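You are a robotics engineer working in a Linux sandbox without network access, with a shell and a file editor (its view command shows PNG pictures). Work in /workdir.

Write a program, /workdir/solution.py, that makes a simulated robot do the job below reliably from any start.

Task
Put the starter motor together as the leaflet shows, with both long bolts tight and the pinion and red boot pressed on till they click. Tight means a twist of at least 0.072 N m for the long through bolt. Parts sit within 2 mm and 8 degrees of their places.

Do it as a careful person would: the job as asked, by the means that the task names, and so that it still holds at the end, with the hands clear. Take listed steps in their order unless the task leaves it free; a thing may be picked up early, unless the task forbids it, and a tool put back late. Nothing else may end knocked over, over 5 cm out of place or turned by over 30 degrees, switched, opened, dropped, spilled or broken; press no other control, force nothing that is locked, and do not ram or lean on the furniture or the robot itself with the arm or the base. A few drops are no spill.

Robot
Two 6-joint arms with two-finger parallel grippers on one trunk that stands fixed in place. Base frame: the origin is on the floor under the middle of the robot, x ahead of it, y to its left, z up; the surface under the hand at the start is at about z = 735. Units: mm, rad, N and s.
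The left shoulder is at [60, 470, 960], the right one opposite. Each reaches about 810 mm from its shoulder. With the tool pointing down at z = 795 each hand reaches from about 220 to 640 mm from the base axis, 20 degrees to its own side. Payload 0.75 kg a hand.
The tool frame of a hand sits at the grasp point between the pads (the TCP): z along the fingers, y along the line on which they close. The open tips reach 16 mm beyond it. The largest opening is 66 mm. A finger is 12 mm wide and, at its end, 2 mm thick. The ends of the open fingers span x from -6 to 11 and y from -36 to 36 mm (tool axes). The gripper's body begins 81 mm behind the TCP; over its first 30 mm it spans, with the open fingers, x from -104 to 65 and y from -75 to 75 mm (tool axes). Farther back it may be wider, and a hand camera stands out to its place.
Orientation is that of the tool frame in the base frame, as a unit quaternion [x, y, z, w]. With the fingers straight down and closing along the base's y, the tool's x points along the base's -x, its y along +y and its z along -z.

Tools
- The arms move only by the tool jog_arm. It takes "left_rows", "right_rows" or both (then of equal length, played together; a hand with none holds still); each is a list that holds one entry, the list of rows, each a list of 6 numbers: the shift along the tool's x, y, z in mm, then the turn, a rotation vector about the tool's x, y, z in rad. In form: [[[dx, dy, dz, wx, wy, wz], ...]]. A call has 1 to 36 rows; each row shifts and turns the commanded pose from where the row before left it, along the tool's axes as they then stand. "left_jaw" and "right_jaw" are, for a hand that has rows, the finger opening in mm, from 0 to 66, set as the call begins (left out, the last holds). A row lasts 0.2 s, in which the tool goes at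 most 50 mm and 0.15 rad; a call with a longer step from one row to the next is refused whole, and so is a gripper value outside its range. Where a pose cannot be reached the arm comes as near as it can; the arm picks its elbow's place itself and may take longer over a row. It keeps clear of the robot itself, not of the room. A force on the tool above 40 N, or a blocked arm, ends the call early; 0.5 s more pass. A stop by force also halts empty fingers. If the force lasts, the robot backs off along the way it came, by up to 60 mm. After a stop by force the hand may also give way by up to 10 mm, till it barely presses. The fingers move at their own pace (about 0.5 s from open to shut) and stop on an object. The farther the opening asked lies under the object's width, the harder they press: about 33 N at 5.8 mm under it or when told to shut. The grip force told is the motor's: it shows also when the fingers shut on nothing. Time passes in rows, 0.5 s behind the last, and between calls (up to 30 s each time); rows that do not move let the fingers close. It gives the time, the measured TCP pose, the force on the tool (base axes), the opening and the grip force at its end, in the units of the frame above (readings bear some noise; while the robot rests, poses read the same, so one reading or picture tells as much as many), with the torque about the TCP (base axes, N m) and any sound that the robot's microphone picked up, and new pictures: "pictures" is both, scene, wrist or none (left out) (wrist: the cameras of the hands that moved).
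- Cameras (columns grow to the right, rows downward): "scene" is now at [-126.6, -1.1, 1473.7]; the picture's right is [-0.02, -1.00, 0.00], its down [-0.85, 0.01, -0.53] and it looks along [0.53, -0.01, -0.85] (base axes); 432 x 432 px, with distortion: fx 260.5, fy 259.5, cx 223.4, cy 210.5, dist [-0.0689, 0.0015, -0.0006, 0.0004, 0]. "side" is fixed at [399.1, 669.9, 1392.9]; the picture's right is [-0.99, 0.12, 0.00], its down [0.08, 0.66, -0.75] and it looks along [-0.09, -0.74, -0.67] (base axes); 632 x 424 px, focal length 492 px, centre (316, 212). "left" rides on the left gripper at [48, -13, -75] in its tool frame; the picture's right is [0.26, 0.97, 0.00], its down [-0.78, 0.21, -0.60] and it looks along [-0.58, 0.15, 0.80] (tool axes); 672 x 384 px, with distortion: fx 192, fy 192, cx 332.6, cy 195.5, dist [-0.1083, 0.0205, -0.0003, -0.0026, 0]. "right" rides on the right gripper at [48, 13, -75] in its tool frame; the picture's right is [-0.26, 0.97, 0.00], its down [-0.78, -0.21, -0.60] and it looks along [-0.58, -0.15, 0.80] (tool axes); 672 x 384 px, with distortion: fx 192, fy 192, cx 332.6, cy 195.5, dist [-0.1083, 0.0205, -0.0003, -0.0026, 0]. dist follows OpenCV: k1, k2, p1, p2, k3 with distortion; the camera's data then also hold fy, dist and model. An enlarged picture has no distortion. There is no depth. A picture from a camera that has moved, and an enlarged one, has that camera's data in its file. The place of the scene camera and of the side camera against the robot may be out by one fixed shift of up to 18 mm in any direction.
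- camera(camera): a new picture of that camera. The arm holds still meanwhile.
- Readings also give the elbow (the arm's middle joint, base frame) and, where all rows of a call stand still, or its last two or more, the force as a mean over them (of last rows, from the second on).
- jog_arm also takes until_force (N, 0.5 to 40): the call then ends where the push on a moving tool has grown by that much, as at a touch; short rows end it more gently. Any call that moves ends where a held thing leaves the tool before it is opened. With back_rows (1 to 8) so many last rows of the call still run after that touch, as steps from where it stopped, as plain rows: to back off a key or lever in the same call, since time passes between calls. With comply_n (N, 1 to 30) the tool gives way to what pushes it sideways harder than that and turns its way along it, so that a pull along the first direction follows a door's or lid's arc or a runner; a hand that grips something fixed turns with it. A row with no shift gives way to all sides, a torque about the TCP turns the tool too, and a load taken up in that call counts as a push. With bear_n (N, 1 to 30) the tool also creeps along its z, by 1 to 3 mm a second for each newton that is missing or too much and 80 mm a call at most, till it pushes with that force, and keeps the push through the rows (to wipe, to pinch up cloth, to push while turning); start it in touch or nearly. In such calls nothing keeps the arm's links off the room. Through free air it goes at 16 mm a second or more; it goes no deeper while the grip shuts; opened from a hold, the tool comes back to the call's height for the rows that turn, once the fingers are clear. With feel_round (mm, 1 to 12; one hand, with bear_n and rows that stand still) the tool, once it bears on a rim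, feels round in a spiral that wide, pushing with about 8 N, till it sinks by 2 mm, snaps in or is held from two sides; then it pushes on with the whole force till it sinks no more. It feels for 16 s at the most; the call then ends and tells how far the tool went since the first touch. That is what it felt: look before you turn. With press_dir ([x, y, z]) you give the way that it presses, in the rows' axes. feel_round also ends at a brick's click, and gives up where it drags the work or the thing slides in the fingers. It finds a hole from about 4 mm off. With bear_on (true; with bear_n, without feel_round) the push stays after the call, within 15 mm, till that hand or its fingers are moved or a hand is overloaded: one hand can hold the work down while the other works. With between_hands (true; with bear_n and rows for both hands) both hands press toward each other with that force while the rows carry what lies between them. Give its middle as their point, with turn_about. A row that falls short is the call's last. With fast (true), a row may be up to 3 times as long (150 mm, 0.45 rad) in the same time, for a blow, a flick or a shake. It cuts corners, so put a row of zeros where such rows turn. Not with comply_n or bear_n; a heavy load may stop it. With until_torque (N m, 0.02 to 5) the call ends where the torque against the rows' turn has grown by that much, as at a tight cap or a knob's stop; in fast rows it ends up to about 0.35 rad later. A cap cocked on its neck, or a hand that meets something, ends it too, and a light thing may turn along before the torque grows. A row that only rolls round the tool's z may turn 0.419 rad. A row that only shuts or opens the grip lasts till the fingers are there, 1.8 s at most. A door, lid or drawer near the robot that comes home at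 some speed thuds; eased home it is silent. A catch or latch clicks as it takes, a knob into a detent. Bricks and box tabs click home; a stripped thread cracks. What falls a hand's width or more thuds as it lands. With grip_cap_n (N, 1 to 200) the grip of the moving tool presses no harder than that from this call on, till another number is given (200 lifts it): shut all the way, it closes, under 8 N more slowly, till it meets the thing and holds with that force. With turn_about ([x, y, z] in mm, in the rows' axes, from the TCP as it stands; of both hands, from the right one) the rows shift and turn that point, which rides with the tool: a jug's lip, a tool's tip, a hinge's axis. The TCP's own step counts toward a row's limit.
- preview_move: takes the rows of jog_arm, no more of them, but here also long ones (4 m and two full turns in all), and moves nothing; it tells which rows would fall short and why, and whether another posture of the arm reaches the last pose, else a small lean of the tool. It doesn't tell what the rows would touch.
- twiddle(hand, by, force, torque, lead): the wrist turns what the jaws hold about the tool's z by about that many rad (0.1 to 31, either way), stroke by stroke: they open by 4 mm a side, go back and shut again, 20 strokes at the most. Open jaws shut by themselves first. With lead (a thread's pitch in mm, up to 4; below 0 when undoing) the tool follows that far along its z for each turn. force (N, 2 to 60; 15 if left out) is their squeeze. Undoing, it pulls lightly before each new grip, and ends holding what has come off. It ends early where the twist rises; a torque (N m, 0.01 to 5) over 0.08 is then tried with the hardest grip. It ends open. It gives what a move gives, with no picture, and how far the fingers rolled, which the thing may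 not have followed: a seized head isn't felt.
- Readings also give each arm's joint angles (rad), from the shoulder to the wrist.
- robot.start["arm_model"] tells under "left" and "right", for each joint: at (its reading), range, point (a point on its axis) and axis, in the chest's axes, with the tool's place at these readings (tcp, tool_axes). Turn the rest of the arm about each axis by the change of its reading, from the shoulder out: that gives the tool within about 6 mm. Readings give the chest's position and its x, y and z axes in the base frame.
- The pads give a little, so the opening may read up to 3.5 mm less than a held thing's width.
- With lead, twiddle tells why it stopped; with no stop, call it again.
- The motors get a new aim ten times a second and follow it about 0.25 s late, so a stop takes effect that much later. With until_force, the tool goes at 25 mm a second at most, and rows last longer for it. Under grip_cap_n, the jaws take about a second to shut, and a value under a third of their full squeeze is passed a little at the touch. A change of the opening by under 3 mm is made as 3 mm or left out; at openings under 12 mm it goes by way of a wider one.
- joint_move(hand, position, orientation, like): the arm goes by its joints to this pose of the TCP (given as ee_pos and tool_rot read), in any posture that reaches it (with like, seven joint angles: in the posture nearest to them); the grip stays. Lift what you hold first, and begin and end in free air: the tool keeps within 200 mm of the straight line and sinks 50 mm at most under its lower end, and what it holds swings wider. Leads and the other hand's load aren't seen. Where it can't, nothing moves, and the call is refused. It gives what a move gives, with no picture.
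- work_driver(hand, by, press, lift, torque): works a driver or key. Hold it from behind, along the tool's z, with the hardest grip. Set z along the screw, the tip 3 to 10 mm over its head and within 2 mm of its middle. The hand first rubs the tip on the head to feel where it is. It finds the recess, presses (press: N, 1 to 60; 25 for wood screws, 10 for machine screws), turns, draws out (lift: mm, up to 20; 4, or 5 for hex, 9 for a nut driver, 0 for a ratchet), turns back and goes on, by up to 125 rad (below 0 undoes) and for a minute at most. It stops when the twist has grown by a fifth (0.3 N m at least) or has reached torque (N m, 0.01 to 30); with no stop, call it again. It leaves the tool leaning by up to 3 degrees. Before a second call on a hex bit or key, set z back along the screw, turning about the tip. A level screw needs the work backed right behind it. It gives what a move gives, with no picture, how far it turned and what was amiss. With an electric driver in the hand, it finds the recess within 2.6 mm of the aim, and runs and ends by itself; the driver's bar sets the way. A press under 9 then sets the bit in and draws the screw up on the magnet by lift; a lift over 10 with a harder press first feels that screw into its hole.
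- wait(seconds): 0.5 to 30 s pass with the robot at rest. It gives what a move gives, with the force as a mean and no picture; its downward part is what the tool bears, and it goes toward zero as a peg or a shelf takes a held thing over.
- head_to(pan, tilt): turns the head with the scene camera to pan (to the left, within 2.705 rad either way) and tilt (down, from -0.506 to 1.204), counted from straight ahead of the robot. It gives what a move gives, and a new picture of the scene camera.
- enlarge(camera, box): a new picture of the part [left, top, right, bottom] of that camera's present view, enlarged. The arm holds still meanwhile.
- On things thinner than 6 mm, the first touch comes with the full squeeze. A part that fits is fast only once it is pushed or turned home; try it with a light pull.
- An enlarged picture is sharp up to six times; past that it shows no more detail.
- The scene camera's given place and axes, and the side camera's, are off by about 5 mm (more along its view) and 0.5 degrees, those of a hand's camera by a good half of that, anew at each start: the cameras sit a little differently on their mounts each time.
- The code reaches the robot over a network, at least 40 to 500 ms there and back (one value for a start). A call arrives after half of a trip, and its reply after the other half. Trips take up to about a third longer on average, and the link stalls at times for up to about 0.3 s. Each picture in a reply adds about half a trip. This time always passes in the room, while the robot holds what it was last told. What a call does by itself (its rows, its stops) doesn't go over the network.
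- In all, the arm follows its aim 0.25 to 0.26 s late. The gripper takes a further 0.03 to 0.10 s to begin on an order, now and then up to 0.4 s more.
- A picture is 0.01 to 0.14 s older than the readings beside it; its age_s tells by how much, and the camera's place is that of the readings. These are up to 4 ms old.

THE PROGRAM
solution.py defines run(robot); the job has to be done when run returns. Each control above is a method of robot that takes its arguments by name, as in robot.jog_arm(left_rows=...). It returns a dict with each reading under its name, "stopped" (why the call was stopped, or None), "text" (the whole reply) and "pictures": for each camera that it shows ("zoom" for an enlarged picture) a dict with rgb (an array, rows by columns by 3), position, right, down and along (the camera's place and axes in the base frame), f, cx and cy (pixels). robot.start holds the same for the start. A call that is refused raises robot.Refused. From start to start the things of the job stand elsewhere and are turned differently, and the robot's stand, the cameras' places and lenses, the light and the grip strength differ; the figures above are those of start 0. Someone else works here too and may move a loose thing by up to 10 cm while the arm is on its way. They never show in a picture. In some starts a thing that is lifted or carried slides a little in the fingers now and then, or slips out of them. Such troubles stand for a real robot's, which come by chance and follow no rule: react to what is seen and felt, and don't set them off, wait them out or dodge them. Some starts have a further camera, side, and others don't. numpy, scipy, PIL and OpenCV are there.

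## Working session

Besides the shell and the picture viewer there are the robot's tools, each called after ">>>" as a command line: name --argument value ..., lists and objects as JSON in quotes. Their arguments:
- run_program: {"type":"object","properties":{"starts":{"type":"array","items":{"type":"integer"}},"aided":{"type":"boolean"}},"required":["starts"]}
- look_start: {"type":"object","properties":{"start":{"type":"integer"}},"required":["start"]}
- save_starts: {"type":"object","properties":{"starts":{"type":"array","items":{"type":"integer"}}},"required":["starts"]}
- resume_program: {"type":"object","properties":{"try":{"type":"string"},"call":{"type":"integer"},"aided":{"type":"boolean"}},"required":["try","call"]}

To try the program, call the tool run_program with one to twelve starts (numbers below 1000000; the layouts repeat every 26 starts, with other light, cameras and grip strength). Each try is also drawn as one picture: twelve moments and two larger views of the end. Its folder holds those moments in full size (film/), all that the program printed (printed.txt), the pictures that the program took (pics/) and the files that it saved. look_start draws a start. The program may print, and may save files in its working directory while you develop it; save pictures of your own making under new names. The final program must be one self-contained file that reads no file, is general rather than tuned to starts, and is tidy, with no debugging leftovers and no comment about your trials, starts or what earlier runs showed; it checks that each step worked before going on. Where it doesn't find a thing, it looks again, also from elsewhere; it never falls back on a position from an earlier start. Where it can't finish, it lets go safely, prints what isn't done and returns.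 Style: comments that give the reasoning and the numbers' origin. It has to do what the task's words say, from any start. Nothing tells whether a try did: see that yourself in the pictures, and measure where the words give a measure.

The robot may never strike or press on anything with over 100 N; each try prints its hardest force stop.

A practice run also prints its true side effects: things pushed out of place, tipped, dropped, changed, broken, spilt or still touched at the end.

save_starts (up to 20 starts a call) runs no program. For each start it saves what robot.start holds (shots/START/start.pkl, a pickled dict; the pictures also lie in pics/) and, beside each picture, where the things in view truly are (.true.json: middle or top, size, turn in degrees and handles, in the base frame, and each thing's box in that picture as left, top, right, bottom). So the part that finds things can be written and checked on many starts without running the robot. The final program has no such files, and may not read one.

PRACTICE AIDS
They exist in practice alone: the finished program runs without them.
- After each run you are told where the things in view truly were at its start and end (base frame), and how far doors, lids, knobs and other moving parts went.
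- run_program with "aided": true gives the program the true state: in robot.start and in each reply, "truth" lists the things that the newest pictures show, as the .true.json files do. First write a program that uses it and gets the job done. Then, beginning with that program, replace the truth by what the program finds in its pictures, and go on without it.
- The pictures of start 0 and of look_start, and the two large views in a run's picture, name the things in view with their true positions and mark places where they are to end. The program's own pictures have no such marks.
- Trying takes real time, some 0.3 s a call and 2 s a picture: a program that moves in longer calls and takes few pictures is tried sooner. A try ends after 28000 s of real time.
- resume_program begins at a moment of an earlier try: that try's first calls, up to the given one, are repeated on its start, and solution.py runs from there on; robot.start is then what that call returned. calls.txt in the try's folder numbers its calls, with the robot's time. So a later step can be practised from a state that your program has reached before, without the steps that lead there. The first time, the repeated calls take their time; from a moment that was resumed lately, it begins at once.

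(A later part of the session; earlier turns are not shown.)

>>> run_program --starts '[220,222,225,229]' --aided true

```text
start 220: the program ran to its end; ended at 2403 s after 1149 calls; force stops 0; side effects: none; picture: runs/073_start220/film.png
truly, at the start (base frame, mm): starter end bracket middle [412.0, 20.0, 756.0], turned -90.0 degrees; ball bearing middle [355.0, 120.0, 756.0], turned -90.0 degrees; brown brush holder middle [355.0, 195.0, 758.0], turned -90.0 degrees; carbon brush middle [495.0, 17.0, 751.0], turned 27.0 degrees; carbon brush middle [545.0, 283.0, 741.0], turned 29.0 degrees; starter armature middle [494.0, 198.0, 795.0], turned -127.0 degrees; red seal ring middle [355.0, 275.0, 754.0], turned -90.0 degrees; black magnet housing middle [457.0, 293.0, 773.0], turned 104.0 degrees; brass shim middle [355.0, -75.0, 754.0], turned -90.0 degrees; starter nose cover middle [365.0, -150.0, 756.0], turned -90.0 degrees; long through bolt middle [485.0, -185.0, 782.0], turned -90.0 degrees; long through bolt middle [485.0, -235.0, 782.0], turned -90.0 degrees; steel pinion middle [425.0, -155.0, 751.0], turned -118.0 degrees; red terminal boot middle [564.0, -117.0, 742.0], turned 29.0 degrees; green cross screwdriver middle [280.0, -130.0, 760.0], turned -90.0 degrees; starter parts board middle [385.0, 20.0, 765.0], turned -90.0 degrees
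truly, at the end (base frame, mm): starter end bracket middle [377.0, 5.0, 756.0], turned -89.0 degrees; ball bearing middle [375.0, 5.0, 756.0], turned -84.0 degrees; brown brush holder middle [375.0, 5.0, 763.0], turned -89.0 degrees; carbon brush middle [375.0, 19.0, 766.0], turned 91.0 degrees; carbon brush middle [376.0, -9.0, 766.0], turned 91.0 degrees; starter armature middle [375.0, 5.0, 798.0], turned -154.0 degrees; red seal ring middle [393.0, 105.0, 746.0], turned -112.0 degrees; black magnet housing middle [376.0, 5.0, 784.0], turned 103.0 degrees; brass shim middle [375.0, 5.0, 813.0], turned -131.0 degrees; starter nose cover middle [376.0, 4.0, 821.0], turned -89.0 degrees; long through bolt middle [520.0, -185.0, 767.0], turned -90.0 degrees; long through bolt middle [485.0, -235.0, 782.0], turned -90.0 degrees; steel pinion middle [375.0, 5.0, 842.0], turned -103.0 degrees; red terminal boot middle [541.0, -44.0, 743.0], turned -21.0 degrees; starter parts board middle [385.0, 20.0, 765.0], turned -90.0 degrees; starter leaflet middle [717.0, 107.0, 868.0], turned -93.0 degrees
bearing ok 1/109s; holder ok 1/104s; brush ok 1/100s; brush ok 0/72s; armature ok 1/119s; ring FAIL there is no way to take hold of the seal ring 5/519s; housing ok 1/106s; shim ok 1/255s; cover ok 1/104s; bolt FAIL the through bolt is not where it was 7/204s; bolt FAIL the through bolt is not where it was 7/137s; pinion ok 1/144s; boot FAIL the through bolt is not where it was 7/259s

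start 222: the program ran to its end; ended at 1840 s after 953 calls; force stops 0; side effects: none; picture: runs/073_start222/film.png
truly, at the start (base frame, mm): starter end bracket middle [417.0, -40.0, 756.0], turned -89.0 degrees; ball bearing middle [357.0, 59.0, 756.0], turned -89.0 degrees; brown brush holder middle [356.0, 134.0, 758.0], turned -89.0 degrees; carbon brush middle [454.0, -102.0, 751.0], turned -176.0 degrees; carbon brush middle [418.0, 293.0, 741.0], turned 131.0 degrees; starter armature middle [534.0, 221.0, 785.0], turned -29.0 degrees; red seal ring middle [354.0, 214.0, 754.0], turned -89.0 degrees; black magnet housing middle [437.0, 130.0, 773.0], turned 83.0 degrees; brass shim middle [362.0, -136.0, 754.0], turned -89.0 degrees; starter nose cover middle [374.0, -211.0, 756.0], turned -89.0 degrees; long through bolt middle [495.0, -243.0, 782.0], turned -89.0 degrees; long through bolt middle [496.0, -293.0, 782.0], turned -89.0 degrees; steel pinion middle [418.0, 50.0, 751.0], turned -65.0 degrees; red terminal boot middle [510.0, -38.0, 752.0], turned -76.0 degrees; green cross screwdriver middle [288.0, -193.0, 760.0], turned -89.0 degrees; starter parts board middle [390.0, -41.0, 765.0], turned -89.0 degrees
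truly, at the end (base frame, mm): starter end bracket middle [384.0, -51.0, 756.0], turned -90.0 degrees; ball bearing middle [382.0, -51.0, 756.0], turned -55.0 degrees; brown brush holder middle [382.0, -51.0, 763.0], turned 90.0 degrees; carbon brush middle [382.0, -36.0, 766.0], turned -90.0 degrees; carbon brush middle [382.0, -66.0, 766.0], turned 90.0 degrees; starter armature middle [382.0, -51.0, 798.0], turned 153.0 degrees; red seal ring middle [382.0, -51.0, 757.0], turned -124.0 degrees; black magnet housing middle [382.0, -51.0, 787.0], turned 27.0 degrees; brass shim middle [382.0, -50.0, 813.0], turned -150.0 degrees; starter nose cover middle [382.0, -51.0, 822.0], turned -90.0 degrees; long through bolt middle [396.0, -104.0, 752.0], turned 142.0 degrees; long through bolt middle [496.0, -293.0, 782.0], turned -89.0 degrees; steel pinion middle [382.0, -51.0, 842.0], turned -50.0 degrees; red terminal boot middle [342.0, -51.0, 765.0], turned 151.0 degrees; starter parts board middle [390.0, -40.0, 765.0], turned -89.0 degrees; green cross screwdriver middle [288.0, -193.0, 760.0], turned -89.0 degrees
bearing ok 1/112s; holder ok 1/121s; brush ok 1/103s; brush ok 1/102s; armature ok 1/106s; ring ok 1/119s; housing ok 1/115s; shim ok 1/110s; cover ok 1/105s; bolt FAIL there is no way to take hold of the through bolt 7/272s; bolt FAIL there is no way to take hold of the through bolt 7/102s; pinion ok 1/119s; boot ok 1/198s

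start 225: the program ran to its end; ended at 1949 s after 1018 calls; force stops 0; side effects: none; picture: runs/073_start225/film.png
truly, at the start (base frame, mm): starter end bracket middle [412.0, -30.0, 756.0], turned -90.0 degrees; ball bearing middle [355.0, 70.0, 756.0], turned -90.0 degrees; brown brush holder middle [355.0, 145.0, 758.0], turned -90.0 degrees; carbon brush middle [439.0, -91.0, 751.0], turned 120.0 degrees; carbon brush middle [465.0, 175.0, 751.0], turned 176.0 degrees; starter armature middle [464.0, 136.0, 795.0], turned 0.0 degrees; red seal ring middle [355.0, 225.0, 754.0], turned -90.0 degrees; black magnet housing middle [372.0, 316.0, 763.0], turned -146.0 degrees; brass shim middle [355.0, -125.0, 754.0], turned -90.0 degrees; starter nose cover middle [365.0, -200.0, 756.0], turned -90.0 degrees; long through bolt middle [485.0, -235.0, 782.0], turned -90.0 degrees; long through bolt middle [485.0, -285.0, 782.0], turned -90.0 degrees; steel pinion middle [539.0, -139.0, 747.0], turned 124.0 degrees; red terminal boot middle [455.0, -157.0, 752.0], turned 126.0 degrees; green cross screwdriver middle [280.0, -180.0, 760.0], turned -90.0 degrees; starter parts board middle [385.0, -30.0, 765.0], turned -90.0 degrees
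truly, at the end (base frame, mm): starter end bracket middle [375.0, -17.0, 756.0], turned -91.0 degrees; ball bearing middle [373.0, -18.0, 756.0], turned -61.0 degrees; brown brush holder middle [373.0, -18.0, 763.0], turned 89.0 degrees; carbon brush middle [373.0, -32.0, 766.0], turned 89.0 degrees; carbon brush middle [373.0, -3.0, 766.0], turned -91.0 degrees; starter armature middle [373.0, -17.0, 798.0], turned -150.0 degrees; red seal ring middle [373.0, -18.0, 757.0], turned -127.0 degrees; black magnet housing middle [372.0, -17.0, 787.0], turned 60.0 degrees; brass shim middle [372.0, -18.0, 813.0], turned -121.0 degrees; starter nose cover middle [373.0, -17.0, 822.0], turned -91.0 degrees; long through bolt middle [451.0, -264.0, 748.0], turned -16.0 degrees; long through bolt middle [485.0, -285.0, 782.0], turned -90.0 degrees; steel pinion middle [373.0, -17.0, 842.0], turned -172.0 degrees; red terminal boot middle [333.0, -17.0, 765.0], turned -54.0 degrees; starter parts board middle [385.0, -30.0, 765.0], turned -90.0 degrees; green cross screwdriver middle [280.0, -180.0, 760.0], turned -90.0 degrees
bearing ok 1/117s; holder ok 1/108s; brush ok 1/90s; brush ok 0/47s; armature ok 1/147s; ring ok 1/160s; housing ok 2/174s; shim ok 1/102s; cover ok 2/127s; bolt FAIL the through bolt is not where it was 7/201s; bolt FAIL the through bolt is not where it was 7/180s; pinion ok 1/108s; boot ok 1/230s

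start 229: the program ran to its end; ended at 2033 s after 971 calls; force stops 0; side effects: none; picture: runs/073_start229/film.png
truly, at the start (base frame, mm): starter end bracket middle [412.0, -130.0, 756.0], turned -90.0 degrees; ball bearing middle [355.0, -30.0, 756.0], turned -90.0 degrees; brown brush holder middle [355.0, 45.0, 758.0], turned -90.0 degrees; carbon brush middle [479.0, -217.0, 751.0], turned -134.0 degrees; carbon brush middle [400.0, 39.0, 751.0], turned 96.0 degrees; starter armature middle [433.0, 152.0, 795.0], turned -121.0 degrees; red seal ring middle [355.0, 125.0, 754.0], turned -90.0 degrees; black magnet housing middle [524.0, 45.0, 773.0], turned -157.0 degrees; brass shim middle [355.0, -225.0, 754.0], turned -90.0 degrees; starter nose cover middle [368.0, -284.0, 756.0], turned 2.0 degrees; long through bolt middle [485.0, -335.0, 782.0], turned -90.0 degrees; long through bolt middle [485.0, -385.0, 782.0], turned -90.0 degrees; steel pinion middle [546.0, -300.0, 741.0], turned -24.0 degrees; red terminal boot middle [484.0, -177.0, 752.0], turned -119.0 degrees; starter parts board middle [385.0, -130.0, 765.0], turned -90.0 degrees; green cross screwdriver middle [280.0, -280.0, 760.0], turned -90.0 degrees
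truly, at the end (base frame, mm): starter end bracket middle [419.0, -123.0, 756.0], turned -92.0 degrees; ball bearing middle [417.0, -123.0, 756.0], turned -83.0 degrees; brown brush holder middle [417.0, -123.0, 763.0], turned -91.0 degrees; carbon brush middle [417.0, -138.0, 766.0], turned -91.0 degrees; carbon brush middle [418.0, -109.0, 766.0], turned 89.0 degrees; starter armature middle [417.0, -123.0, 798.0], turned 146.0 degrees; red seal ring middle [417.0, -123.0, 757.0], turned -152.0 degrees; black magnet housing middle [417.0, -123.0, 787.0], turned -148.0 degrees; brass shim middle [417.0, -124.0, 813.0], turned -37.0 degrees; starter nose cover middle [417.0, -123.0, 822.0], turned 88.0 degrees; long through bolt middle [486.0, -269.0, 748.0], turned -8.0 degrees; long through bolt middle [485.0, -385.0, 782.0], turned -90.0 degrees; steel pinion middle [417.0, -123.0, 842.0], turned -2.0 degrees; red terminal boot middle [377.0, -122.0, 765.0], turned -40.0 degrees; starter parts board middle [385.0, -130.0, 765.0], turned -90.0 degrees; green cross screwdriver middle [280.0, -280.0, 760.0], turned -90.0 degrees
bearing ok 1/115s; holder ok 1/129s; brush ok 0/66s; brush ok 1/109s; armature ok 1/131s; ring ok 1/144s; housing ok 1/118s; shim ok 1/119s; cover ok 1/105s; bolt FAIL there is no way to take hold of the through bolt 7/256s; bolt FAIL there is no way to take hold of the through bolt 7/120s; pinion ok 2/209s; boot ok 1/283s
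```

```bash
cd /workdir && ls src dev && wc -l src/* && cat dev/t11.py && cat dev/rd.py
```

```text
dev:
a1.py
a2.py
a3.py
aim.py
an5.py
bias.py
bo.py
br.py
bt.py
build.sh
ca.py
case.txt
env.py
err0.pkl
errm.py
f1.py
f2.py
f3.py
f4.py
fing.py
g1.py
g2.py
g3.py
g4.py
g5.py
g6.py
g7.py
h1.py
h2.py
h3.py
h4.py
h5.py
h6.py
h7.py
h8.py
hand.py
hand2.py
helpers.py
hv.py
hv2.py
hv3.py
last.py
layouts.py
lib0.py
lint.py
mon.sh
mont.py
mount.py
p2.py
p3.py
p4.py
parts.py
pb.py
pl.py
plat.py
plat2.py
r1.py
r2.py
rd.py
reach.py
refine.py
s0.py
sc.py
scale.py
shape.py
show.py
smoke.py
st.py
t1.py
t10.py
t11.py
t2.py
t3.py
t4.py
t5.py
t6.py
t7.py
t8.py
t9.py
th.py
tq.py
tr.py
un.py
x1.py
x2.py
x3.py
x4.py
x5.py
x6.py

src:
a_geom.py
b_shapes.py
c_view.py
d_hand.py
e_arm.py
f_parts.py
g_room.py
h_calibrate.py
i_find.py
j_plan.py
k_steps.py
l_hands.py
m_fit.py
n_job.py
z_run.py
    84 src/a_geom.py
   187 src/b_shapes.py
   211 src/c_view.py
    39 src/d_hand.py
   331 src/e_arm.py
   149 src/f_parts.py
   168 src/g_room.py
    77 src/h_calibrate.py
   209 src/i_find.py
   212 src/j_plan.py
   277 src/k_steps.py
   142 src/l_hands.py
   334 src/m_fit.py
   320 src/n_job.py
    14 src/z_run.py
  2754 total
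def run(robot):
    """practice of the recoveries: every part is let fall once on its way to the motor"""
    global PATIENCE
    PATIENCE=450
    robot=Recorder(robot); robot.limit=1700; job=JOB[0]=Job(robot)
    rng=np.random.default_rng(int(abs(robot.start['left_ee_pos'][0])*10)); dropped=[]; armed=[None]
    insert,follow=job.insert,Arm.follow
    def insert2(step):
        p=job.hold.part
        if p not in dropped and (p.kind not in(BRUSH,) or rng.random()<.6): armed[0]=p
        dropped.append(p); insert(step)
    def follow2(arm,angles,free=True,**o):
        if armed[0] is not None and arm.hold and len(angles)>6:
            k=min(int(rng.choice([4,5,6,7,9,12])),len(angles)-3); p=armed[0]; armed[0]=None
            follow(arm,angles[:k]); note('drop',p.kind,at=arm.hold.T[:3,3]-job.bracket.T[:3,3])
            with contextlib.suppress(Stopped): follow(arm,angles[k:k+2],jaw=min(arm.width+14,66))
            raise Stopped('test drop of the '+p.kind.name)
        follow(arm,angles,free,**o)
    job.insert=insert2; Arm.follow=follow2; res=[]
    import io,sys
    for i,(what,action) in enumerate(job.tasks()):
        if 'tight' in what: continue
        note('begin',None,task=i); t=robot.clock; out=io.StringIO()
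        try:
            with contextlib.redirect_stdout(out): action()
            r='ok'
        except Trouble as e:
            r='FAIL %s'%e
            try: job.recover(None,True)
            except Exception: pass
        except RuntimeError: break
        except Exception as e: r='EXC '+traceback.format_exc()[-200:].replace('\n',' ')
        n=out.getvalue().count('Setback')
        if i>1: res.append('%s %s %d/%.0fs'%(what.split()[-1],r,n,robot.clock-t))
        save(robot)
    print('; '.join(res))
"""rd.py RUN START [kinds|all] [pics]: print the notes of a try"""
exec(open('/workdir/dev/sc.py').read())
NAMES={k.name:k for k in KINDS.values()}
def view_of(e): return View(unpack(e['pic']),e['cam'])
def fmt(v):
    if isinstance(v,np.ndarray):
        if v.ndim>1: return '<%s>'%(v.shape,)
        if len(v)==6: return '[%s|%s]'%(' '.join('%.1f'%x for x in v[:3]),' '.join('%.1f'%x for x in v[3:]/DEG))
        return '[%s]'%' '.join('%.1f'%x for x in v)
    return '%.2f'%v if isinstance(v,float) else str(v)
SKIP={'state','tag','what','kind','n','t','pic','cam','tool','w','hand','world','board','held','T','solids','length'}
def line(e): return '%d %.0fs %s %s '%(e['n'],e['t'],e['what'],(e['kind'] or '').split()[-1][:5] if e['kind'] else '')+' '.join('%s'%fmt(v) if k in('change','off','miss','share','h') else '%s=%s'%(k,fmt(v)) for k,v in e.items() if k not in SKIP)
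def picture(e,k=1,crop=None):
    v=view_of(e); hand=(fingers(2*(abs(e['hand'][0,1])-1.65+1.77)),e['tool'])
    if 'T' not in e: im=draw(v,[],k)
    else:
        solids=[Placed(s,T) for n,T in e['solids'] for s in NAMES[n].solids] if 'solids' in e else NAMES[e['kind']].solids
        im=draw(v,[(solids,e['T'])],k,others=[hand],crop=crop)
    return label(im,'%d %s %.2f'%(e['n'],e['what'],e.get('share',0)))
if __name__=='__main__':
    d=loads(int(sys.argv[1]))[int(sys.argv[2])] if 0 else pickle.load(open(glob.glob('/workdir/runs/%03d_start%s/log.pkl'%(int(sys.argv[1]),sys.argv[2]))[0],'rb'))
    a,b=(map(int,sys.argv[3].split('-')) if len(sys.argv)>3 else (0,1e9)); whats=sys.argv[4].split(',') if len(sys.argv)>4 else []
    ims=[]; low=[]
    for e in d['log']:
        if not a<=e['n']<=b: continue
        if e['tag']=='note' and e['what']=='lower': low.append('%.1f(%.1f,%.1f)'%(e['h'],*e['off'])); continue
        if e['tag']=='call' and e['text'] or e['tag']=='note':
            if low: print('   lower',*low); low=[]
        if e['tag']=='call' and e['text'] and e['name']!='joint_move': print(e['n'],e['name'],e['args'],[l[:110] for l in e['text'].split('\n') if not l.startswith(('left','right','clock','chest','head','stops so'))])
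        if e['tag']=='note':
            print(line(e))
            if 'pic' in e and (e['what'] in whats or 'all' in whats): ims.append(picture(e))
    if low: print('   lower',*low)
    if ims: sheet(ims[-12:],2 if len(ims)<5 else 3,scale=1 if len(ims)<5 else .72)
```

```bash
cd /workdir && cat src/j_plan.py
```

```text
# ---------------------------------------------------------------------------
# Choosing a grasp that suits both where a part lies and where it has to go
# ---------------------------------------------------------------------------

LEANS = 0, 6, 12, 18, 24, 30, 36, 42, 45, 48, 51, 54, 57, 66, 78, 90, 102, 114, 123, 129, 135, 141
RELEASE = 5.0  # by how much the fingers open to let go
EXTRA_MOVE = 12  # what it costs to put a part down and take it again


class Grasp(NamedTuple):
    T: np.ndarray  # the tool in the part's frame
    point: np.ndarray  # between the fingertips, in the part's frame
    width: float
    lean: float  # of the fingers from the part's axis, in degrees
    slack: float = 5.0  # the room that each open finger has

    @property
    def opening(self):
        return min(self.width + 2 * self.slack, 66)

    def holds(self, width):
        """Whether this opening is what the fingers read on the part: the pads give by up to 3.5 mm."""
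        return max(self.width - 5, 0.8) < width < self.width + 2

    def cant(self, degrees):
        """Tips the part's far side up, about the place where it is held."""
        return pose(self.point, rot(unit(np.cross(Z, self.point)) * degrees * DEG)) @ pose(-self.point)

    def makeshifts(self):
        """For a tight corner: less open, and a little shallower or to one side."""
        return [self._replace(T=self.T @ pose(shift), slack=2.5)
                for shift in ((0, 0, 0), (0, 0, -1.5), (-3, 0, -0.5), (3, 0, -0.5))]


class Plan(NamedTuple):
    cost: float
    arm: Arm
    grasp: Grasp
    target: np.ndarray  # the part's pose where it is put down


@functools.lru_cache(maxsize=None)
def grasps(kind, grips=None):
    """The fingers lean only about the line on which they close, so that their faces stay flat on the part."""
    found = []
    for point, width, direction in grips or kind.grips:
        if direction in (None, ENDS):
            turns = np.arange(0, 360, 4 if direction is ENDS else 15) * DEG
        else:
            turns = direction + np.array([0, math.pi])
        for lean in (90,) if direction is ENDS else LEANS:
            for side, turn in itertools.product((-1, 1) if lean else (1,), turns):
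                axes = hand_axes(0, 0, side * 90 * DEG) if direction is ENDS else hand_axes(0, side * lean * DEG)
                axes = rot(Z * (turn - 90 * DEG)) @ axes
                # A leaning fingertip has one corner low: it goes that much higher, and a little past the middle.
                tip = point + Z * math.sin(2 * min(lean, 90) * DEG) + axes[:, 2] * [1, 1, 0] * min(3.0, 0.12 * width)
                T = pose(tip, axes) @ pose((-TIP_MIDDLE, 0, -TIP))
                if min(hull.distance(apply(inv(T), kind.cloud)).min() for hull in PALM) > 5:
                    found.append(Grasp(T, np.array(point, float), width, lean))
    return found


def look_alikes(kind, T):
    """The poses that count as T."""
    count = kind.fold if kind.fold in (1, 2) else 24
    return [T @ spin(2 * math.pi * k / count) for k in range(count)]


def nearest_alike(kind, T, wanted):
    """Of the poses that count as T, the one that is turned most nearly as `wanted`."""
    turn = heading(inv(T) @ wanted)
    return T @ spin(turn - wrap(turn, 2 * math.pi / kind.fold) if kind.fold in (1, 2) else turn)


def approach(T):
    """The way nearest to straight up on which a part stays between the fingers of a tool at T."""
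    return unit(Z - T[:3, 1] * T[2, 1])


def leeway(room, T, opening, cloud):
    """The room that the hand has on its way down to T, beyond the least it needs: the
    fingertips are placed to about 1 mm, and the palm swings a good deal more."""
    least = FAR
    for height in (0, 14, 35):
        P = pose(approach(T) * height) @ T
        least = min(least, room.clearance(P, fingers(opening), cloud) - 0.8, room.clearance(P, PALM, cloud) - 5)
        if least < 0:
            break
    return least


class Planner:
    """Plans for one part, while all else stays where it is."""

    def __init__(self, room, arms, part):
        self.room, self.arms, self.part, self.kind = room, arms, part, part.kind
        self.cloud, self.known = room.cloud([part]), {}

    def leeway(self, T, opening):
        key = (T.round(1) + 0).tobytes(), opening
            self.known[key] = leeway(self.room, T, opening, self.cloud)

    def move(self, source, targets, rise=0.0, most_lean=180, cant=0):
        """The easiest way to take the part from source to one of the targets, coming
        down from `rise` above it; None if no one grasp will do."""
        if self.kind is SHIM:
            # Off its 8 mm posts, it is just thick enough for fingertips that the board stops short.
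            source = up(max(self.room.floor(source[:3, 3])[0] + 8 - source[2, 3], 0)) @ source
        choices = [g for g in grasps(self.kind) if g.lean <= most_lean]
        picks = source @ np.array([g.T for g in choices])
        places = np.array(targets)[:, None] @ np.array([g.cant(cant) @ g.T for g in choices])
        # The more a hand leans, the less of the part its fingers cover.
        tilts = [np.arccos(np.clip(-T[..., 2, 2], -1, 1)) for T in (picks, places)]
        leaning = sum(np.where(tilt < MOST_TILT, (tilt / (28 * DEG)) ** 2, np.inf) for tilt in tilts)
        costs = np.array([arm.strain(picks) + arm.strain(up(30) @ picks) + self.part.distrust(arm, picks)
                          + 1.5 * arm.strain(places) + 0.5 * arm.strain(up(rise) @ places) + self.part.distrust(arm, places)
                          + leaning for arm in self.arms])
        if self.kind is SHIM:
            # Fingers that close aslant to the board would grip the corners of its posts instead.
            costs += 100 * (picks[:, :3, 1] @ self.room.board[:3, :2]).prod(1) ** 2
        elif self.kind is BOLT:
            # Fingers that close toward the motor's axis keep it from swinging that way, and the camera sees its foot.
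            costs += 5 * self.room.camera_side(places) ** 2
        elif self.kind is BOOT:
            costs += 5 * np.minimum(self.room.camera_side(places), 0) ** 2
        best = None
        for index in np.argsort(costs, axis=None):
            a, t, g = np.unravel_index(index, costs.shape)
            cost, grasp = costs[a, t, g], choices[g]
            if not np.isfinite(cost) or (best and cost > best.cost):
                break
            if -6 < self.leeway(picks[g], grasp.opening) < 0:
                cost, grasp = cost + 6, max(grasp.makeshifts(), key=lambda m: min(self.leeway(source @ m.T, m.opening), 1))
            spare = [self.leeway(source @ grasp.T, grasp.opening)]
            if spare[0] >= 0:
                spare.append(self.leeway(targets[t] @ grasp.cant(cant) @ grasp.T, min(grasp.width + RELEASE, 66)))
                # The soft boot sits least exactly in the fingers, so it wants more room where it is put.
                cost += (max(0, 3 - spare[0]) + max(0, (6 if self.kind is BOOT else 3) - spare[1])) / 2
                cost += sum(max(0, 20 - off_platform(T)) / 5 for T in (picks[g], places[t, g]))
                if spare[1] >= 0 and (best is None or cost < best.cost):
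                    best = Plan(cost, self.arms[a], grasp, targets[t])
        return best

    def free_spots(self, near):
        """Places on the board, the best first: with room for a leaning hand, in easy reach, and near this place."""
        grid = apply(self.room.board, [(x, y, 0) for x in range(-100, 121, 20) for y in range(-260, 261, 20)])
        cloud = self.cloud[::7]
        space = np.array([(np.linalg.norm((cloud - p)[:, :2], axis=1) - 0.6 * (cloud[:, 2] - BOARD_Z)).min() for p in grid])
        reach = np.min([np.linalg.norm((grid - arm.shoulder)[:, :2], axis=1) for arm in self.arms], axis=0)
        # The motor will grow tall, and hands will work all round it.
        space = np.minimum(space, np.linalg.norm((grid - self.room.bracket.centre)[:, :2], axis=1) - 90)
        space = np.min([space, *(wall.distance(grid) - 30 for wall in self.room.walls)], axis=0)
        cost = np.maximum(50 + self.kind.radius - space, 0) / 8 + np.maximum(reach - 480, 0) / 30 + np.maximum(340 - reach, 0) / 8
        return grid[np.argsort(cost + np.linalg.norm(grid - near, axis=1) / 100)]

    def set_down(self, source, spot, turns):
        kind = self.kind
        return self.move(source, [pose(spot - Z * apply(R, kind.outline - kind.middle)[:, 2].min()) @ R @ pose(-kind.middle)
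                                  for R in turns])

    def detour(self, near, *wish):
        """A first move to a free spot near a place, from which the part can be taken to its
        seat, or failing that be stood up. wish: the arguments of `move` from the targets on."""
        kind, best, spots = self.kind, None, []
        lying = [[R @ spin(k * 90 * DEG) for k in range(4)] for R in rest_poses(kind)[::3] if abs(R[2, 2]) < 0.5]
        # A long thing is not stood on its end.
        standing = [look_alikes(kind, R) for R in standing_poses(kind)[::2] if kind.height < 2.5 * kind.radius]
        for spot in self.free_spots(near):
            if any(np.linalg.norm(spot - other) < 70 for other in spots):
                continue
            spots.append(spot)
            for turns in standing + lying:
                first = self.set_down(self.part.T, spot, turns)
                if not first or (best and first.cost > best.cost):
                    continue
                second, further = self.move(first.target, *wish), 0
                if not second and standing and first.target[2, 2] < 0.5:
                    second, further = self.set_down(first.target, spot, standing[0]), 2 * EXTRA_MOVE
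                if second and (not best or first.cost + second.cost + further < best.cost):
                    best = first._replace(cost=first.cost + second.cost + further)
            if (best and best.cost < 12 * len(spots)) or len(spots) == 6:
                break
        return best

    def nip(self):
        """For a part that no proper grasp reaches: an arm, the opening, a tool pose with the
        part between the fingers, and one over a free spot nearer the robot; or None."""
        centre, cloud, opening = self.part.centre, self.room.cloud(), min(2 * self.kind.size + 12, 66)

        def over(place, yaw, tilt):
            return pose(place, hand_axes(yaw * DEG, tilt * DEG)) @ pose((-TIP_MIDDLE, 0, -TIP))

        turns = list(itertools.product(range(0, 360, 6), range(0, 58, 3)))
        poses = np.array([over(centre, *turn) for turn in turns])
        costs = np.array([arm.strain(poses) + arm.strain(up(30) @ poses) for arm in self.arms]).ravel()
        for index in np.argsort(costs)[:np.isfinite(costs).sum()]:
            arm, (yaw, tilt) = self.arms[index // len(turns)], turns[index % len(turns)]
            if leeway(self.room, over(centre, yaw, tilt), opening, cloud) < 1.5:
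                continue
            for length, aside in itertools.product((60, 35), (0, 30, -30, 60, -60)):
                spot = centre - rot(Z * aside * DEG) @ X * length
                spot[2] += np.diff(self.room.floor(np.array([centre, spot])))[0] + 1
                # The hand rights itself on the way, or its wrist would come straight.
                end = over(spot, yaw, max(tilt - length / 5, 0))
                if np.isfinite(arm.strain(end)) and self.leeway(end, opening) > 1.5 \
                        and np.linalg.norm((self.cloud - spot)[:, :2], axis=1).min() > self.kind.size + 8:
                    return arm, opening, over(centre, yaw, tilt), end
        return None
```

```bash
cd /workdir && cat src/l_hands.py src/k_steps.py
```

```text
# ---------------------------------------------------------------------------
# Taking parts up and putting them down
# ---------------------------------------------------------------------------

CARRY_MARGIN = 20  # mm round a carried part, which may slide in the fingers on the way
SQUEEZE = {SHIM: 10, BOOT: 5}  # N, for the thin and the soft; all else gets what the gripper has


class Hold:
    """A part in a hand."""

    def __init__(self, plan, part):
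        self.arm, self.grasp, self.target, self.part, self.source = plan.arm, plan.grasp, plan.target, part, part.T
        self.in_tool, self.cant = inv(self.arm.tool) @ part.T, np.eye(4)
        self.felt = np.zeros(3)  # how far it has been felt to lie from where it is seen, in the tool's axes
        # The fingers have drawn it to their middle.
        self.in_tool[1, 3] -= apply(self.in_tool, self.grasp.point)[1]

    @property
    def T(self):
        return self.arm.tool @ self.in_tool

    @property
    def hull(self):
        kind = self.part.kind
        ends = [(kind.radius * math.cos(a), kind.radius * math.sin(a), z)
                for a in np.arange(12) * 30 * DEG for z in (0, kind.height)]
        return Hull(apply(self.in_tool, ends), False)

    @property
    def uncanted(self):
        return self.T @ inv(self.cant)

    def tool_for(self, T):
        return T @ self.cant @ inv(self.in_tool)

    def lies_lower(self, by):
        """A touch has shown that. One camera errs mostly in depth, so it lies that much farther along the line of sight."""
        sight = self.in_tool[:3, 3] - self.arm.mount[:3, 3]
        step = sight * min(by, 2.5) / max(-self.arm.tool[2, :3] @ sight, 0.6 * np.linalg.norm(sight))
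        self.felt, self.in_tool = self.felt + step, pose(step) @ self.in_tool


def standoff(T, part):
    """The shift that takes the fingertips of a tool at T back from a part, and clear of its top."""
    tips = apply(T, (TIP_MIDDLE, 0, TIP))
    return approach(T) * (np.clip(apply(part.T, part.kind.outline)[:, 2].max() - tips[2], 0, 25) + 9)


class Handler(Scout):
    def pick(self, part, plan):
        arm, grasp, kind = plan.arm, plan.grasp, part.kind
        self.use(arm)
        T = part.T @ grasp.T
        back = standoff(T, part)
        self.room.travel(arm, pose(back) @ T, margin=12, jaw=grasp.opening)
        # A last look, from almost where the hand will grip, takes out the arm's own errors.
        view = arm.look(self.frame(part, part.T, 6))
        fit = match(kind.solids, [part.T], view, 5, [3, 3, 3, 0.01, 0.01, 0.05], self.surroundings(part), start=5.5)
        note("pregrasp", kind, view, fit)
        if fit.share < SEEN:
            raise Trouble(f"the {kind.name} is not where it was")
        part.T = fit.T if kind.fold else nearest_alike(kind, fit.T, part.T)
        T, point = part.T @ grasp.T, apply(inv(grasp.T), grasp.point)
        # Beside a shim that has fallen off its posts, the board stops the fingertips on their last 5 mm.
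        short = up(5 * (kind is SHIM)) @ T
        arm.go(pose(back / 2) @ T)
        arm.go(short)
        arm.settle(short, point, across=0.8, along=0.5, tries=8)
        if kind is SHIM:
            arm.go(T, free=False)
        note("grasp", kind, miss=apply(arm.tool, point) - apply(T, point))
        arm.set_jaw(0, rows=1, grip_cap_n=SQUEEZE.get(kind, 200))
        arm.set_jaw(0)
        note("shut", kind, width=arm.width)
        if not grasp.holds(arm.width):
            part.mishaps.append((arm, T[:3, :3]))
            raise Trouble(f"the fingers shut to {arm.width:.1f} mm on the {kind.name}")
        arm.hold, part.T = Hold(plan, part), None
        if kind is BOLT and fit.T[2, 2] > 0.9:
            # It comes out of a hole along its own axis.
            arm.go(arm.within_reach(pose(fit.T[:3, 2] * 64) @ arm.tool))
        self.room.lift_clear(arm)
        self.check_hold()

    def check_hold(self):
        """See how the part sits in the fingers; it may have slid since the last look."""
        hold = self.hold
        arm, kind = hold.arm, hold.part.kind
        if not hold.grasp.holds(arm.width):
            raise Trouble(f"the {kind.name} has left the fingers")
        # Between flat fingers it can shift along them and swing about the closing line, but little else.
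        axes = np.kron(np.eye(2), arm.tool[:3, :3])
        spread = axes @ np.diag(np.square([2, 0.5, 2, 0.02, 0.05, 0.03])) @ axes.T
        # The rubber boot flattens between them, to 0.5 mm more than they read.
        flattened = (1 - (arm.width + 0.5) / hold.grasp.width) * (kind is BOOT)
        shape = pose(axes=np.eye(3) - flattened * np.outer(hold.in_tool[1, :3], hold.in_tool[1, :3]))
        solids = [Placed(solid, shape @ pose(-hold.grasp.point)) for solid in kind.solids]
        T = arm.tool @ pose(-hold.felt) @ hold.in_tool @ pose(hold.grasp.point)
        if kind is BOLT:
            # So thin a thing shows nothing of its depth; and if its head slid far that way, it would be gone.
            sight = np.r_[unit(T[:3, 3] - (arm.tool @ arm.mount)[:3, 3]), 0, 0, 0]
            spread = np.linalg.inv(np.linalg.inv(spread) + np.outer(sight, sight) / 0.15 ** 2)
        others = self.room.bodies([hold.part], T[:3, 3])
        view = arm.look(self.frame(hold.part, hold.T, 4))
        fit = match(solids, [T], view, 2.5, spread, others, start=5.5)
        if fit.share < SEEN + 0.04:
            view = arm.look(self.frame(hold.part, hold.T, 12))
            swings = [nudge(T, np.r_[0, 0, 0, axes[:3, 1] * a * DEG]) for a in range(-36, 37, 6)]
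            swung = match(solids, swings, view, 11, 4 * spread, others, 4)
            fit = swung if swung.share > max(SEEN, fit.share + 0.05) else fit
        seen = fit.T @ pose(-hold.grasp.point)
        fit = fit._replace(T=seen if kind.fold else nearest_alike(kind, seen, hold.T))
        note("hold", kind, view, fit, change=gap(hold.in_tool, pose(hold.felt) @ inv(view.tool) @ fit.T))
        if fit.share < SEEN - 0.08:
            raise Trouble(f"the {kind.name} is not seen in the fingers")
        hold.in_tool = pose(hold.felt) @ inv(view.tool) @ fit.T

    def let_go(self):
        """Take the push off, open a little and leave upward."""
        hold, arm = self.hold, self.hold.arm
        arm.follow([arm.q], free=False)
        hold.part.T, arm.hold = hold.T, None
        arm.set_jaw(min(hold.grasp.width + RELEASE, 66), grip_cap_n=200)
        arm.go(pose(standoff(arm.tool, hold.part)) @ arm.tool)
        arm.go(arm.within_reach(up(12) @ arm.tool))
        # Wide open, the fingers hide least from the camera.
        for opening in (66, 50, 36):
            if opening > arm.width and self.room.clearance(arm.tool, fingers(opening), self.room.cloud()) > 4:
                return arm.set_jaw(opening)

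    def put_down(self, T):
        hold, hold.cant = self.hold, np.eye(4)
        self.room.travel(hold.arm, hold.tool_for(up(20) @ T), CARRY_MARGIN)
        # Even if it is not seen, it is better set down than let fall.
        with contextlib.suppress(Trouble):
            self.check_hold()
        for height in (6, 1, -3):
            hold.arm.go(hold.tool_for(up(height) @ T), free=height > 3)
        self.let_go()


# ---------------------------------------------------------------------------
# The leaflet's steps
# ---------------------------------------------------------------------------

class Step(NamedTuple):
    kind: Kind
    seat: tuple  # where its foot belongs, in the bracket's frame
    guide: Kind  # the part that it has to get into or over
    mouth: float  # how high over the seat it gets to the first tight place
    clear: float  # how high over the seat it is clear of all the rest
    inside: float  # below this height it is past the last tight place, and may be let go
    most_lean: float = 48
    cant: float = 0  # degrees; the ring is tipped up so that the finger inside it passes the armature

    @property
    def release(self):
        """A height at which the hand must have room to let go."""
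        return self.mouth + 2 if self.cant else min(self.inside - 0.7, 4)


STEPS = [
    Step(BEARING, (0, 0, 8.1), BRACKET, 4.3, 16, 3.0),
    Step(HOLDER, (0, 0, 12.8), BRACKET, 6.2, 12, 4.2),
    Step(BRUSH, (0, BOX, 15.0), HOLDER, 7, 10, 4.8, most_lean=54),
    Step(BRUSH, (0, -BOX, 15.0), HOLDER, 7, 14, 4.8, most_lean=54),
    Step(ARMATURE, (0, 0, 2.5), BRACKET, 12.6, 26, 3.0),
    Step(RING, (0, 0, 10.4), BRACKET, 8.2, 94, 4.8, most_lean=30, cant=22),
    Step(HOUSING, (0, 0, 13.7), ARMATURE, 34.3, 91, 2.2),
    Step(SHIM, (0, 0, 67), ARMATURE, 35.3, 38, 6.0),
    Step(COVER, (0, 0, 65.2), ARMATURE, 37.1, 40, 2.5),
    Step(BOLT, (0, EAR, 10), COVER, 65.1, 68, 3.0),
    Step(BOLT, (0, -EAR, 10), COVER, 65.1, 70, 3.0),
    Step(PINION, (0, 0, 90), ARMATURE, 12.3, 14, 9.0),
    Step(BOOT, (STUD, 0, 10.1), BRACKET, 12.4, 14, 9.0, most_lean=30)]
# The large and the plain are looked for first, so that the small are not mistaken for bits of them.
SEARCH_ORDER = [BRACKET, COVER, HOUSING, ARMATURE, BOOT, RING, HOLDER, BEARING, SHIM, BOLT, PINION, BRUSH]
SEEN = 0.38  # a part is there if this share of its edges is; true fits give 0.45 to 0.7
# A survey scores a part in plain sight at 0.14 or more, and other things mostly under 0.1.
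DISTINCT, FAINT = 0.12, 0.03


def surely_seen(kind):
    """Small, plain shapes show more of their edges, and are more easily mimicked by other things."""
    return 0.47 if kind in (BEARING, BRUSH, SHIM, BOLT, BOOT) else SEEN


# ---------------------------------------------------------------------------
# Keeping track of the parts and the motor
# ---------------------------------------------------------------------------

class Scout:
    def __init__(self, robot):
        self.robot, self.room = robot, Room()
        self.arms = [Arm(robot, side) for side in ("left", "right")]
        self.bracket = self.room.bracket
        self.room.parts += [Part(step.kind) for step in STEPS]
        self.scene = self.home = None

    @property
    def hold(self):
        return next((arm.hold for arm in self.arms if arm.hold), None)

    def use(self, arm):
        """The other arm makes way; with None, both do."""
        for other in self.arms:
            if other is not arm:
                self.room.park(other)

    def survey(self):
        self.use(None)
        return Survey(overview(self.robot, "scene", self.scene))

    def find_board(self):
        self.use(None)
        for tilt in (0.9, 0.8, 1.0):
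            self.scene = View(self.robot.head_to(pan=0.0, tilt=tilt)["pictures"]["scene"])
            survey = self.survey()
            board = survey.board()
            if board.share < SEEN:
                continue
            # The board lies level on the bench and its size is known: that corrects the camera's given place.
            self.room.board = pose([*board.T[:2, 3], BOARD_Z]) @ spin(heading(board.T))
            for view in (self.scene, survey.view):
                view.T = self.room.board @ inv(board.T) @ view.T
            leaflet = survey.leaflet()
            self.room.walls[1:] = [] if leaflet is None else [Hull(apply(leaflet, LEAFLET.corners), False)]
            self.take_stock(survey)
            if self.bracket.T is not None:
                self.bracket.T, self.bracket.in_motor = upright(self.bracket.T), np.eye(4)
                return
        raise Trouble("the parts board with the end bracket is not in sight")

    def get_ready(self):
        """Calibrate both arms on the bracket; that counts only if it has stayed put meanwhile."""
        self.find_board()
        for arm in self.arms:
            for _ in range(3):
                self.use(arm)
                arm.errors, was = np.zeros(len(ERROR_SPREAD)), self.bracket.T
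                calibrated = calibrate(arm, self.room, self.bracket)
                self.find_motor()
                note("calibrated", BRACKET, ok=calibrated, change=gap(was, self.bracket.T))
                if calibrated and np.linalg.norm(gap(was, self.bracket.T)[:2]) < 3:
                    self.place_motor(was)
                    break
            else:
                raise Trouble(f"the {arm.side} hand does not see the bracket")

    # -- loose parts

    def take_stock(self, survey, only=None):
        """Place the loose parts by a survey, or only this one. Returns the candidates for each."""
        room, found = self.room, {}
        wanted = [only] if only else [p for p in room.parts if p.in_motor is None]
        for part in room.parts:
            if part.T is not None and part not in wanted:
                survey.take(part.body, 2)
        for part in sorted(wanted, key=lambda p: SEARCH_ORDER.index(p.kind)):
            found[part] = [(score, T) for score, T in survey.candidates(part.kind, room) if score > FAINT]
            part.T = found[part][0][1] if found[part] else None
            if part.T is not None:
                survey.take(part.body, 2)
        if not only:
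            for body in [p.body for p in room.parts if p.T is not None] + [(FIXTURES, room.board), (room.walls, np.eye(4))]:
                survey.take(body, 6)
            room.clutter = survey.clutter()
        return found

    def leads(self, part):
        """Poses at which to look for a part: where it was, where the head sees it, where
        the hands do, which see behind things, and last where any of them saw it faintly."""
        if part.T is not None:
            yield part.T
        found = self.take_stock(self.survey())[part]
        yield from [T for rank, (score, T) in enumerate(found[:3]) if score > DISTINCT or rank == 0]
        for x, y in itertools.product((70, -40), (150, -150, 300, 0, -300)):
            arm = self.look_at(apply(self.room.board, (x, y, 0)), 150, 0)
            view = arm.view_of(self.robot.camera(camera=arm.side)["pictures"][arm.side])
            survey = Survey(overview(self.robot, arm.side, view))
            survey.take(view.near[0], 3)
            seen = self.take_stock(survey, part)[part]
            yield from [T for score, T in seen[:2] if score > DISTINCT]
            found += seen
        yield from [T for _, T in sorted(found, key=lambda f: -f[0])[:8]]

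    def look_at(self, point, distance, yaw, also=None):
        """Point the hand that does it most easily at a place, and return its arm.
        also: a second point, which the motor must not hide from it."""
        usual = [yaw + d for d in (0, -25, 25, -50, 50)], [12, 6, 18, 24, 30, 36, 42, 48]
        unusual = [yaw + d for d in range(0, 360, 30)], [12, 0, 24, 36, 48, -12, -24]
        for (yaws, tilts), farther in itertools.product((usual, unusual), (0, 30, 60)):
            spots = []
            for arm in self.arms:
                for cost, T in self.room.viewpoints(arm, point, distance + farther, yaws, tilts):
                    if also is None or not self.behind_motor(also, (T @ arm.mount)[:3, 3]):
                        spots.append((cost, T, arm))
                        break
            if spots:
                _, T, arm = min(spots, key=lambda spot: spot[0])
                self.use(arm)
                self.room.travel(arm, T, jaw=66)
                return arm
        raise Trouble("a place is out of both hands' sight")

    def behind_motor(self, point, eye):
        sights = point + 3.5 * np.array([X, -X, Y, -Y]) - eye
        return (depth_along([(self.motor, self.bracket.T)], eye, unit(sights)) < np.linalg.norm(sights, axis=1)).any()

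    def surroundings(self, part):
        return self.room.bodies([part], part.centre)

    def frame(self, part, T, margin):
        """Points to frame what shows of a part at T."""
        points = apply(T, part.kind.outline)
        if part.kind is BOLT and self.room.on_rest(BOLT, T):
            points = apply(T, [Z * 55, Z * BOLT.height])
        return (points[:, None] + margin * CUBE_DIRECTIONS).reshape(-1, 3)

    def locate(self, part):
        """Find out from close by how a loose part lies."""
        kind, tried, doubtful = part.kind, [], []
        for lead in self.leads(part):
            part.T = lead
            if sum(np.linalg.norm(part.centre - place) < 12 for place in tried) >= 2:
                continue
            tried.append(part.centre)
            for yaw in (0, 50):
                arm = self.look_at(np.r_[part.centre[:2], apply(lead, kind.outline)[:, 2].max()], 45, yaw)
                view, others = arm.look(self.frame(part, lead, 16)), self.surroundings(part)
                fit = recognise(kind, lead, view, self.room, others, 15)
                note("locate", part.kind, view, fit)
                if fit.share < CHANCE + 0.05:
                    break
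                if fit.share > SEEN and self.room.admits(apply(fit.T, kind.outline)) and stands_out(view, (kind.solids, fit.T), others):
                    if fit.share > surely_seen(kind):
                        part.T = fit.T
                        return
                    doubtful.append(fit)
            part.T = None
        if not doubtful:
            part.T = None
            raise Missing(f"the {kind.name} is not to be found")
        part.T = max(doubtful, key=lambda fit: fit.share).T

    # -- the motor

    @property
    def fitted(self):
        return [p for p in self.room.parts if p.in_motor is not None]

    @property
    def motor(self):
        """The solids of all that is fitted, in the bracket's frame; but not the pinion's teeth, which turn at a touch."""
        return [Placed(solid, p.in_motor) for p in self.fitted for solid in p.kind.solids[:1 if p.kind is PINION else None]]

    def place_motor(self, T):
        for part in self.fitted:
            part.T = T @ part.in_motor

    def find_motor(self):
        """Look for the motor from the head: first where it was, then up to 110 mm round there."""
        self.use(None)
        for doubt, turn in ((6, 0), (110, 40)):
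            frame = zoom_frame(self.scene, ball(self.bracket.centre + 30 * Z, 75 + doubt))
            view = View(self.robot.enlarge(camera="scene", box=frame)["pictures"]["zoom"], self.scene.T)
            guesses = [upright(self.bracket.T) @ spin(a * DEG) for a in range(-turn, turn + 1, 8)]
            fit = match(self.motor, guesses, view, doubt, [8, 8, 0.3, 0.003, 0.003, 0.1], self.surroundings(self.bracket)[:1], 4)
            note("found", BRACKET, change=gap(self.bracket.T, fit.T), share=fit.share)
            if fit.share > SEEN:
                return self.place_motor(upright(fit.T))
        raise Trouble("the motor is not to be found")

    def sight_motor(self, arm, point, guide=None):
        """Take the motor's place afresh from a picture of what lies round this point of it.
        It stands loose on the board, so any touch may have shifted or turned it."""
        spread = [2, 2, 2, 0.004, 0.004, 0.03]
        for doubt, turn in ((7, 5), (35, 20), (7, 5)):
            view = arm.look(np.vstack([ball(point, 24), ball(self.bracket.centre, 23 + doubt)]))
            view.near += [(arm.hold.part.kind.solids, arm.hold.T)] if arm.hold else []
            hidden = self.room.bodies(self.fitted, point)
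            level = pose(self.bracket.T[:3, 3]) @ spin(heading(self.bracket.T))
            fit = fit_edges(self.motor, level, [view], spread, hidden, 5.5)
            guesses = [level @ spin(a * DEG) for a in range(-turn, turn + 1, 5)]
            moved = match(self.motor, guesses, view, doubt, spread, hidden, start=5.5)
            fit = moved if moved.share > fit.share + 0.02 else fit
            note("motor", BRACKET, view, fit, solids=self.motor, change=gap(self.bracket.T, fit.T))
            # From close above, little of it shows sharp edges; but a false fit does not land where it was.
            if fit.share > SEEN - (0.1 if np.linalg.norm(gap(self.bracket.T, fit.T)[:3]) < 2.5 else 0.03):
                point = apply(fit.T @ inv(self.bracket.T), point)
                self.place_motor(fit.T)
                if doubt < 10:
                    if guide not in (None, self.bracket):
                        self.refit(guide, view)
                    return view
            elif doubt > 10:
                break
        raise Lost("the motor is not where it was")

    def refit(self, part, view):
        """A fitted part has some play: the armature leans in its bearing, the others shift and turn."""
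        spread = [0.2, 0.2, 0.2, 0.012, 0.012, 0.01] if part.kind is ARMATURE else [0.4, 0.4, 0.1, 0.003, 0.003, 0.02]
        fit = fit_edges(part.kind.solids, part.T, [view], spread, self.surroundings(part), 5.5)
        if part.kind is COVER:
            # Till a bolt is through it, a knock can turn it a long way.
            guesses = [fit.T @ spin(a * DEG) for a in range(-45, 46, 3)]
            turned = match(COVER.solids, guesses, view, 0.3, spread, self.surroundings(part), start=5.5)
            fit = turned if turned.share > fit.share + 0.05 else fit
        note("refit", part.kind, view, fit, change=gap(part.T, fit.T))
        if fit.share > SEEN and fit.length > 100:
            part.T, part.in_motor = fit.T, inv(self.bracket.T) @ fit.T


def upright(T):
    """T, standing level on the board."""
    return pose([*T[:2, 3], BOARD_Z]) @ spin(heading(T))
```

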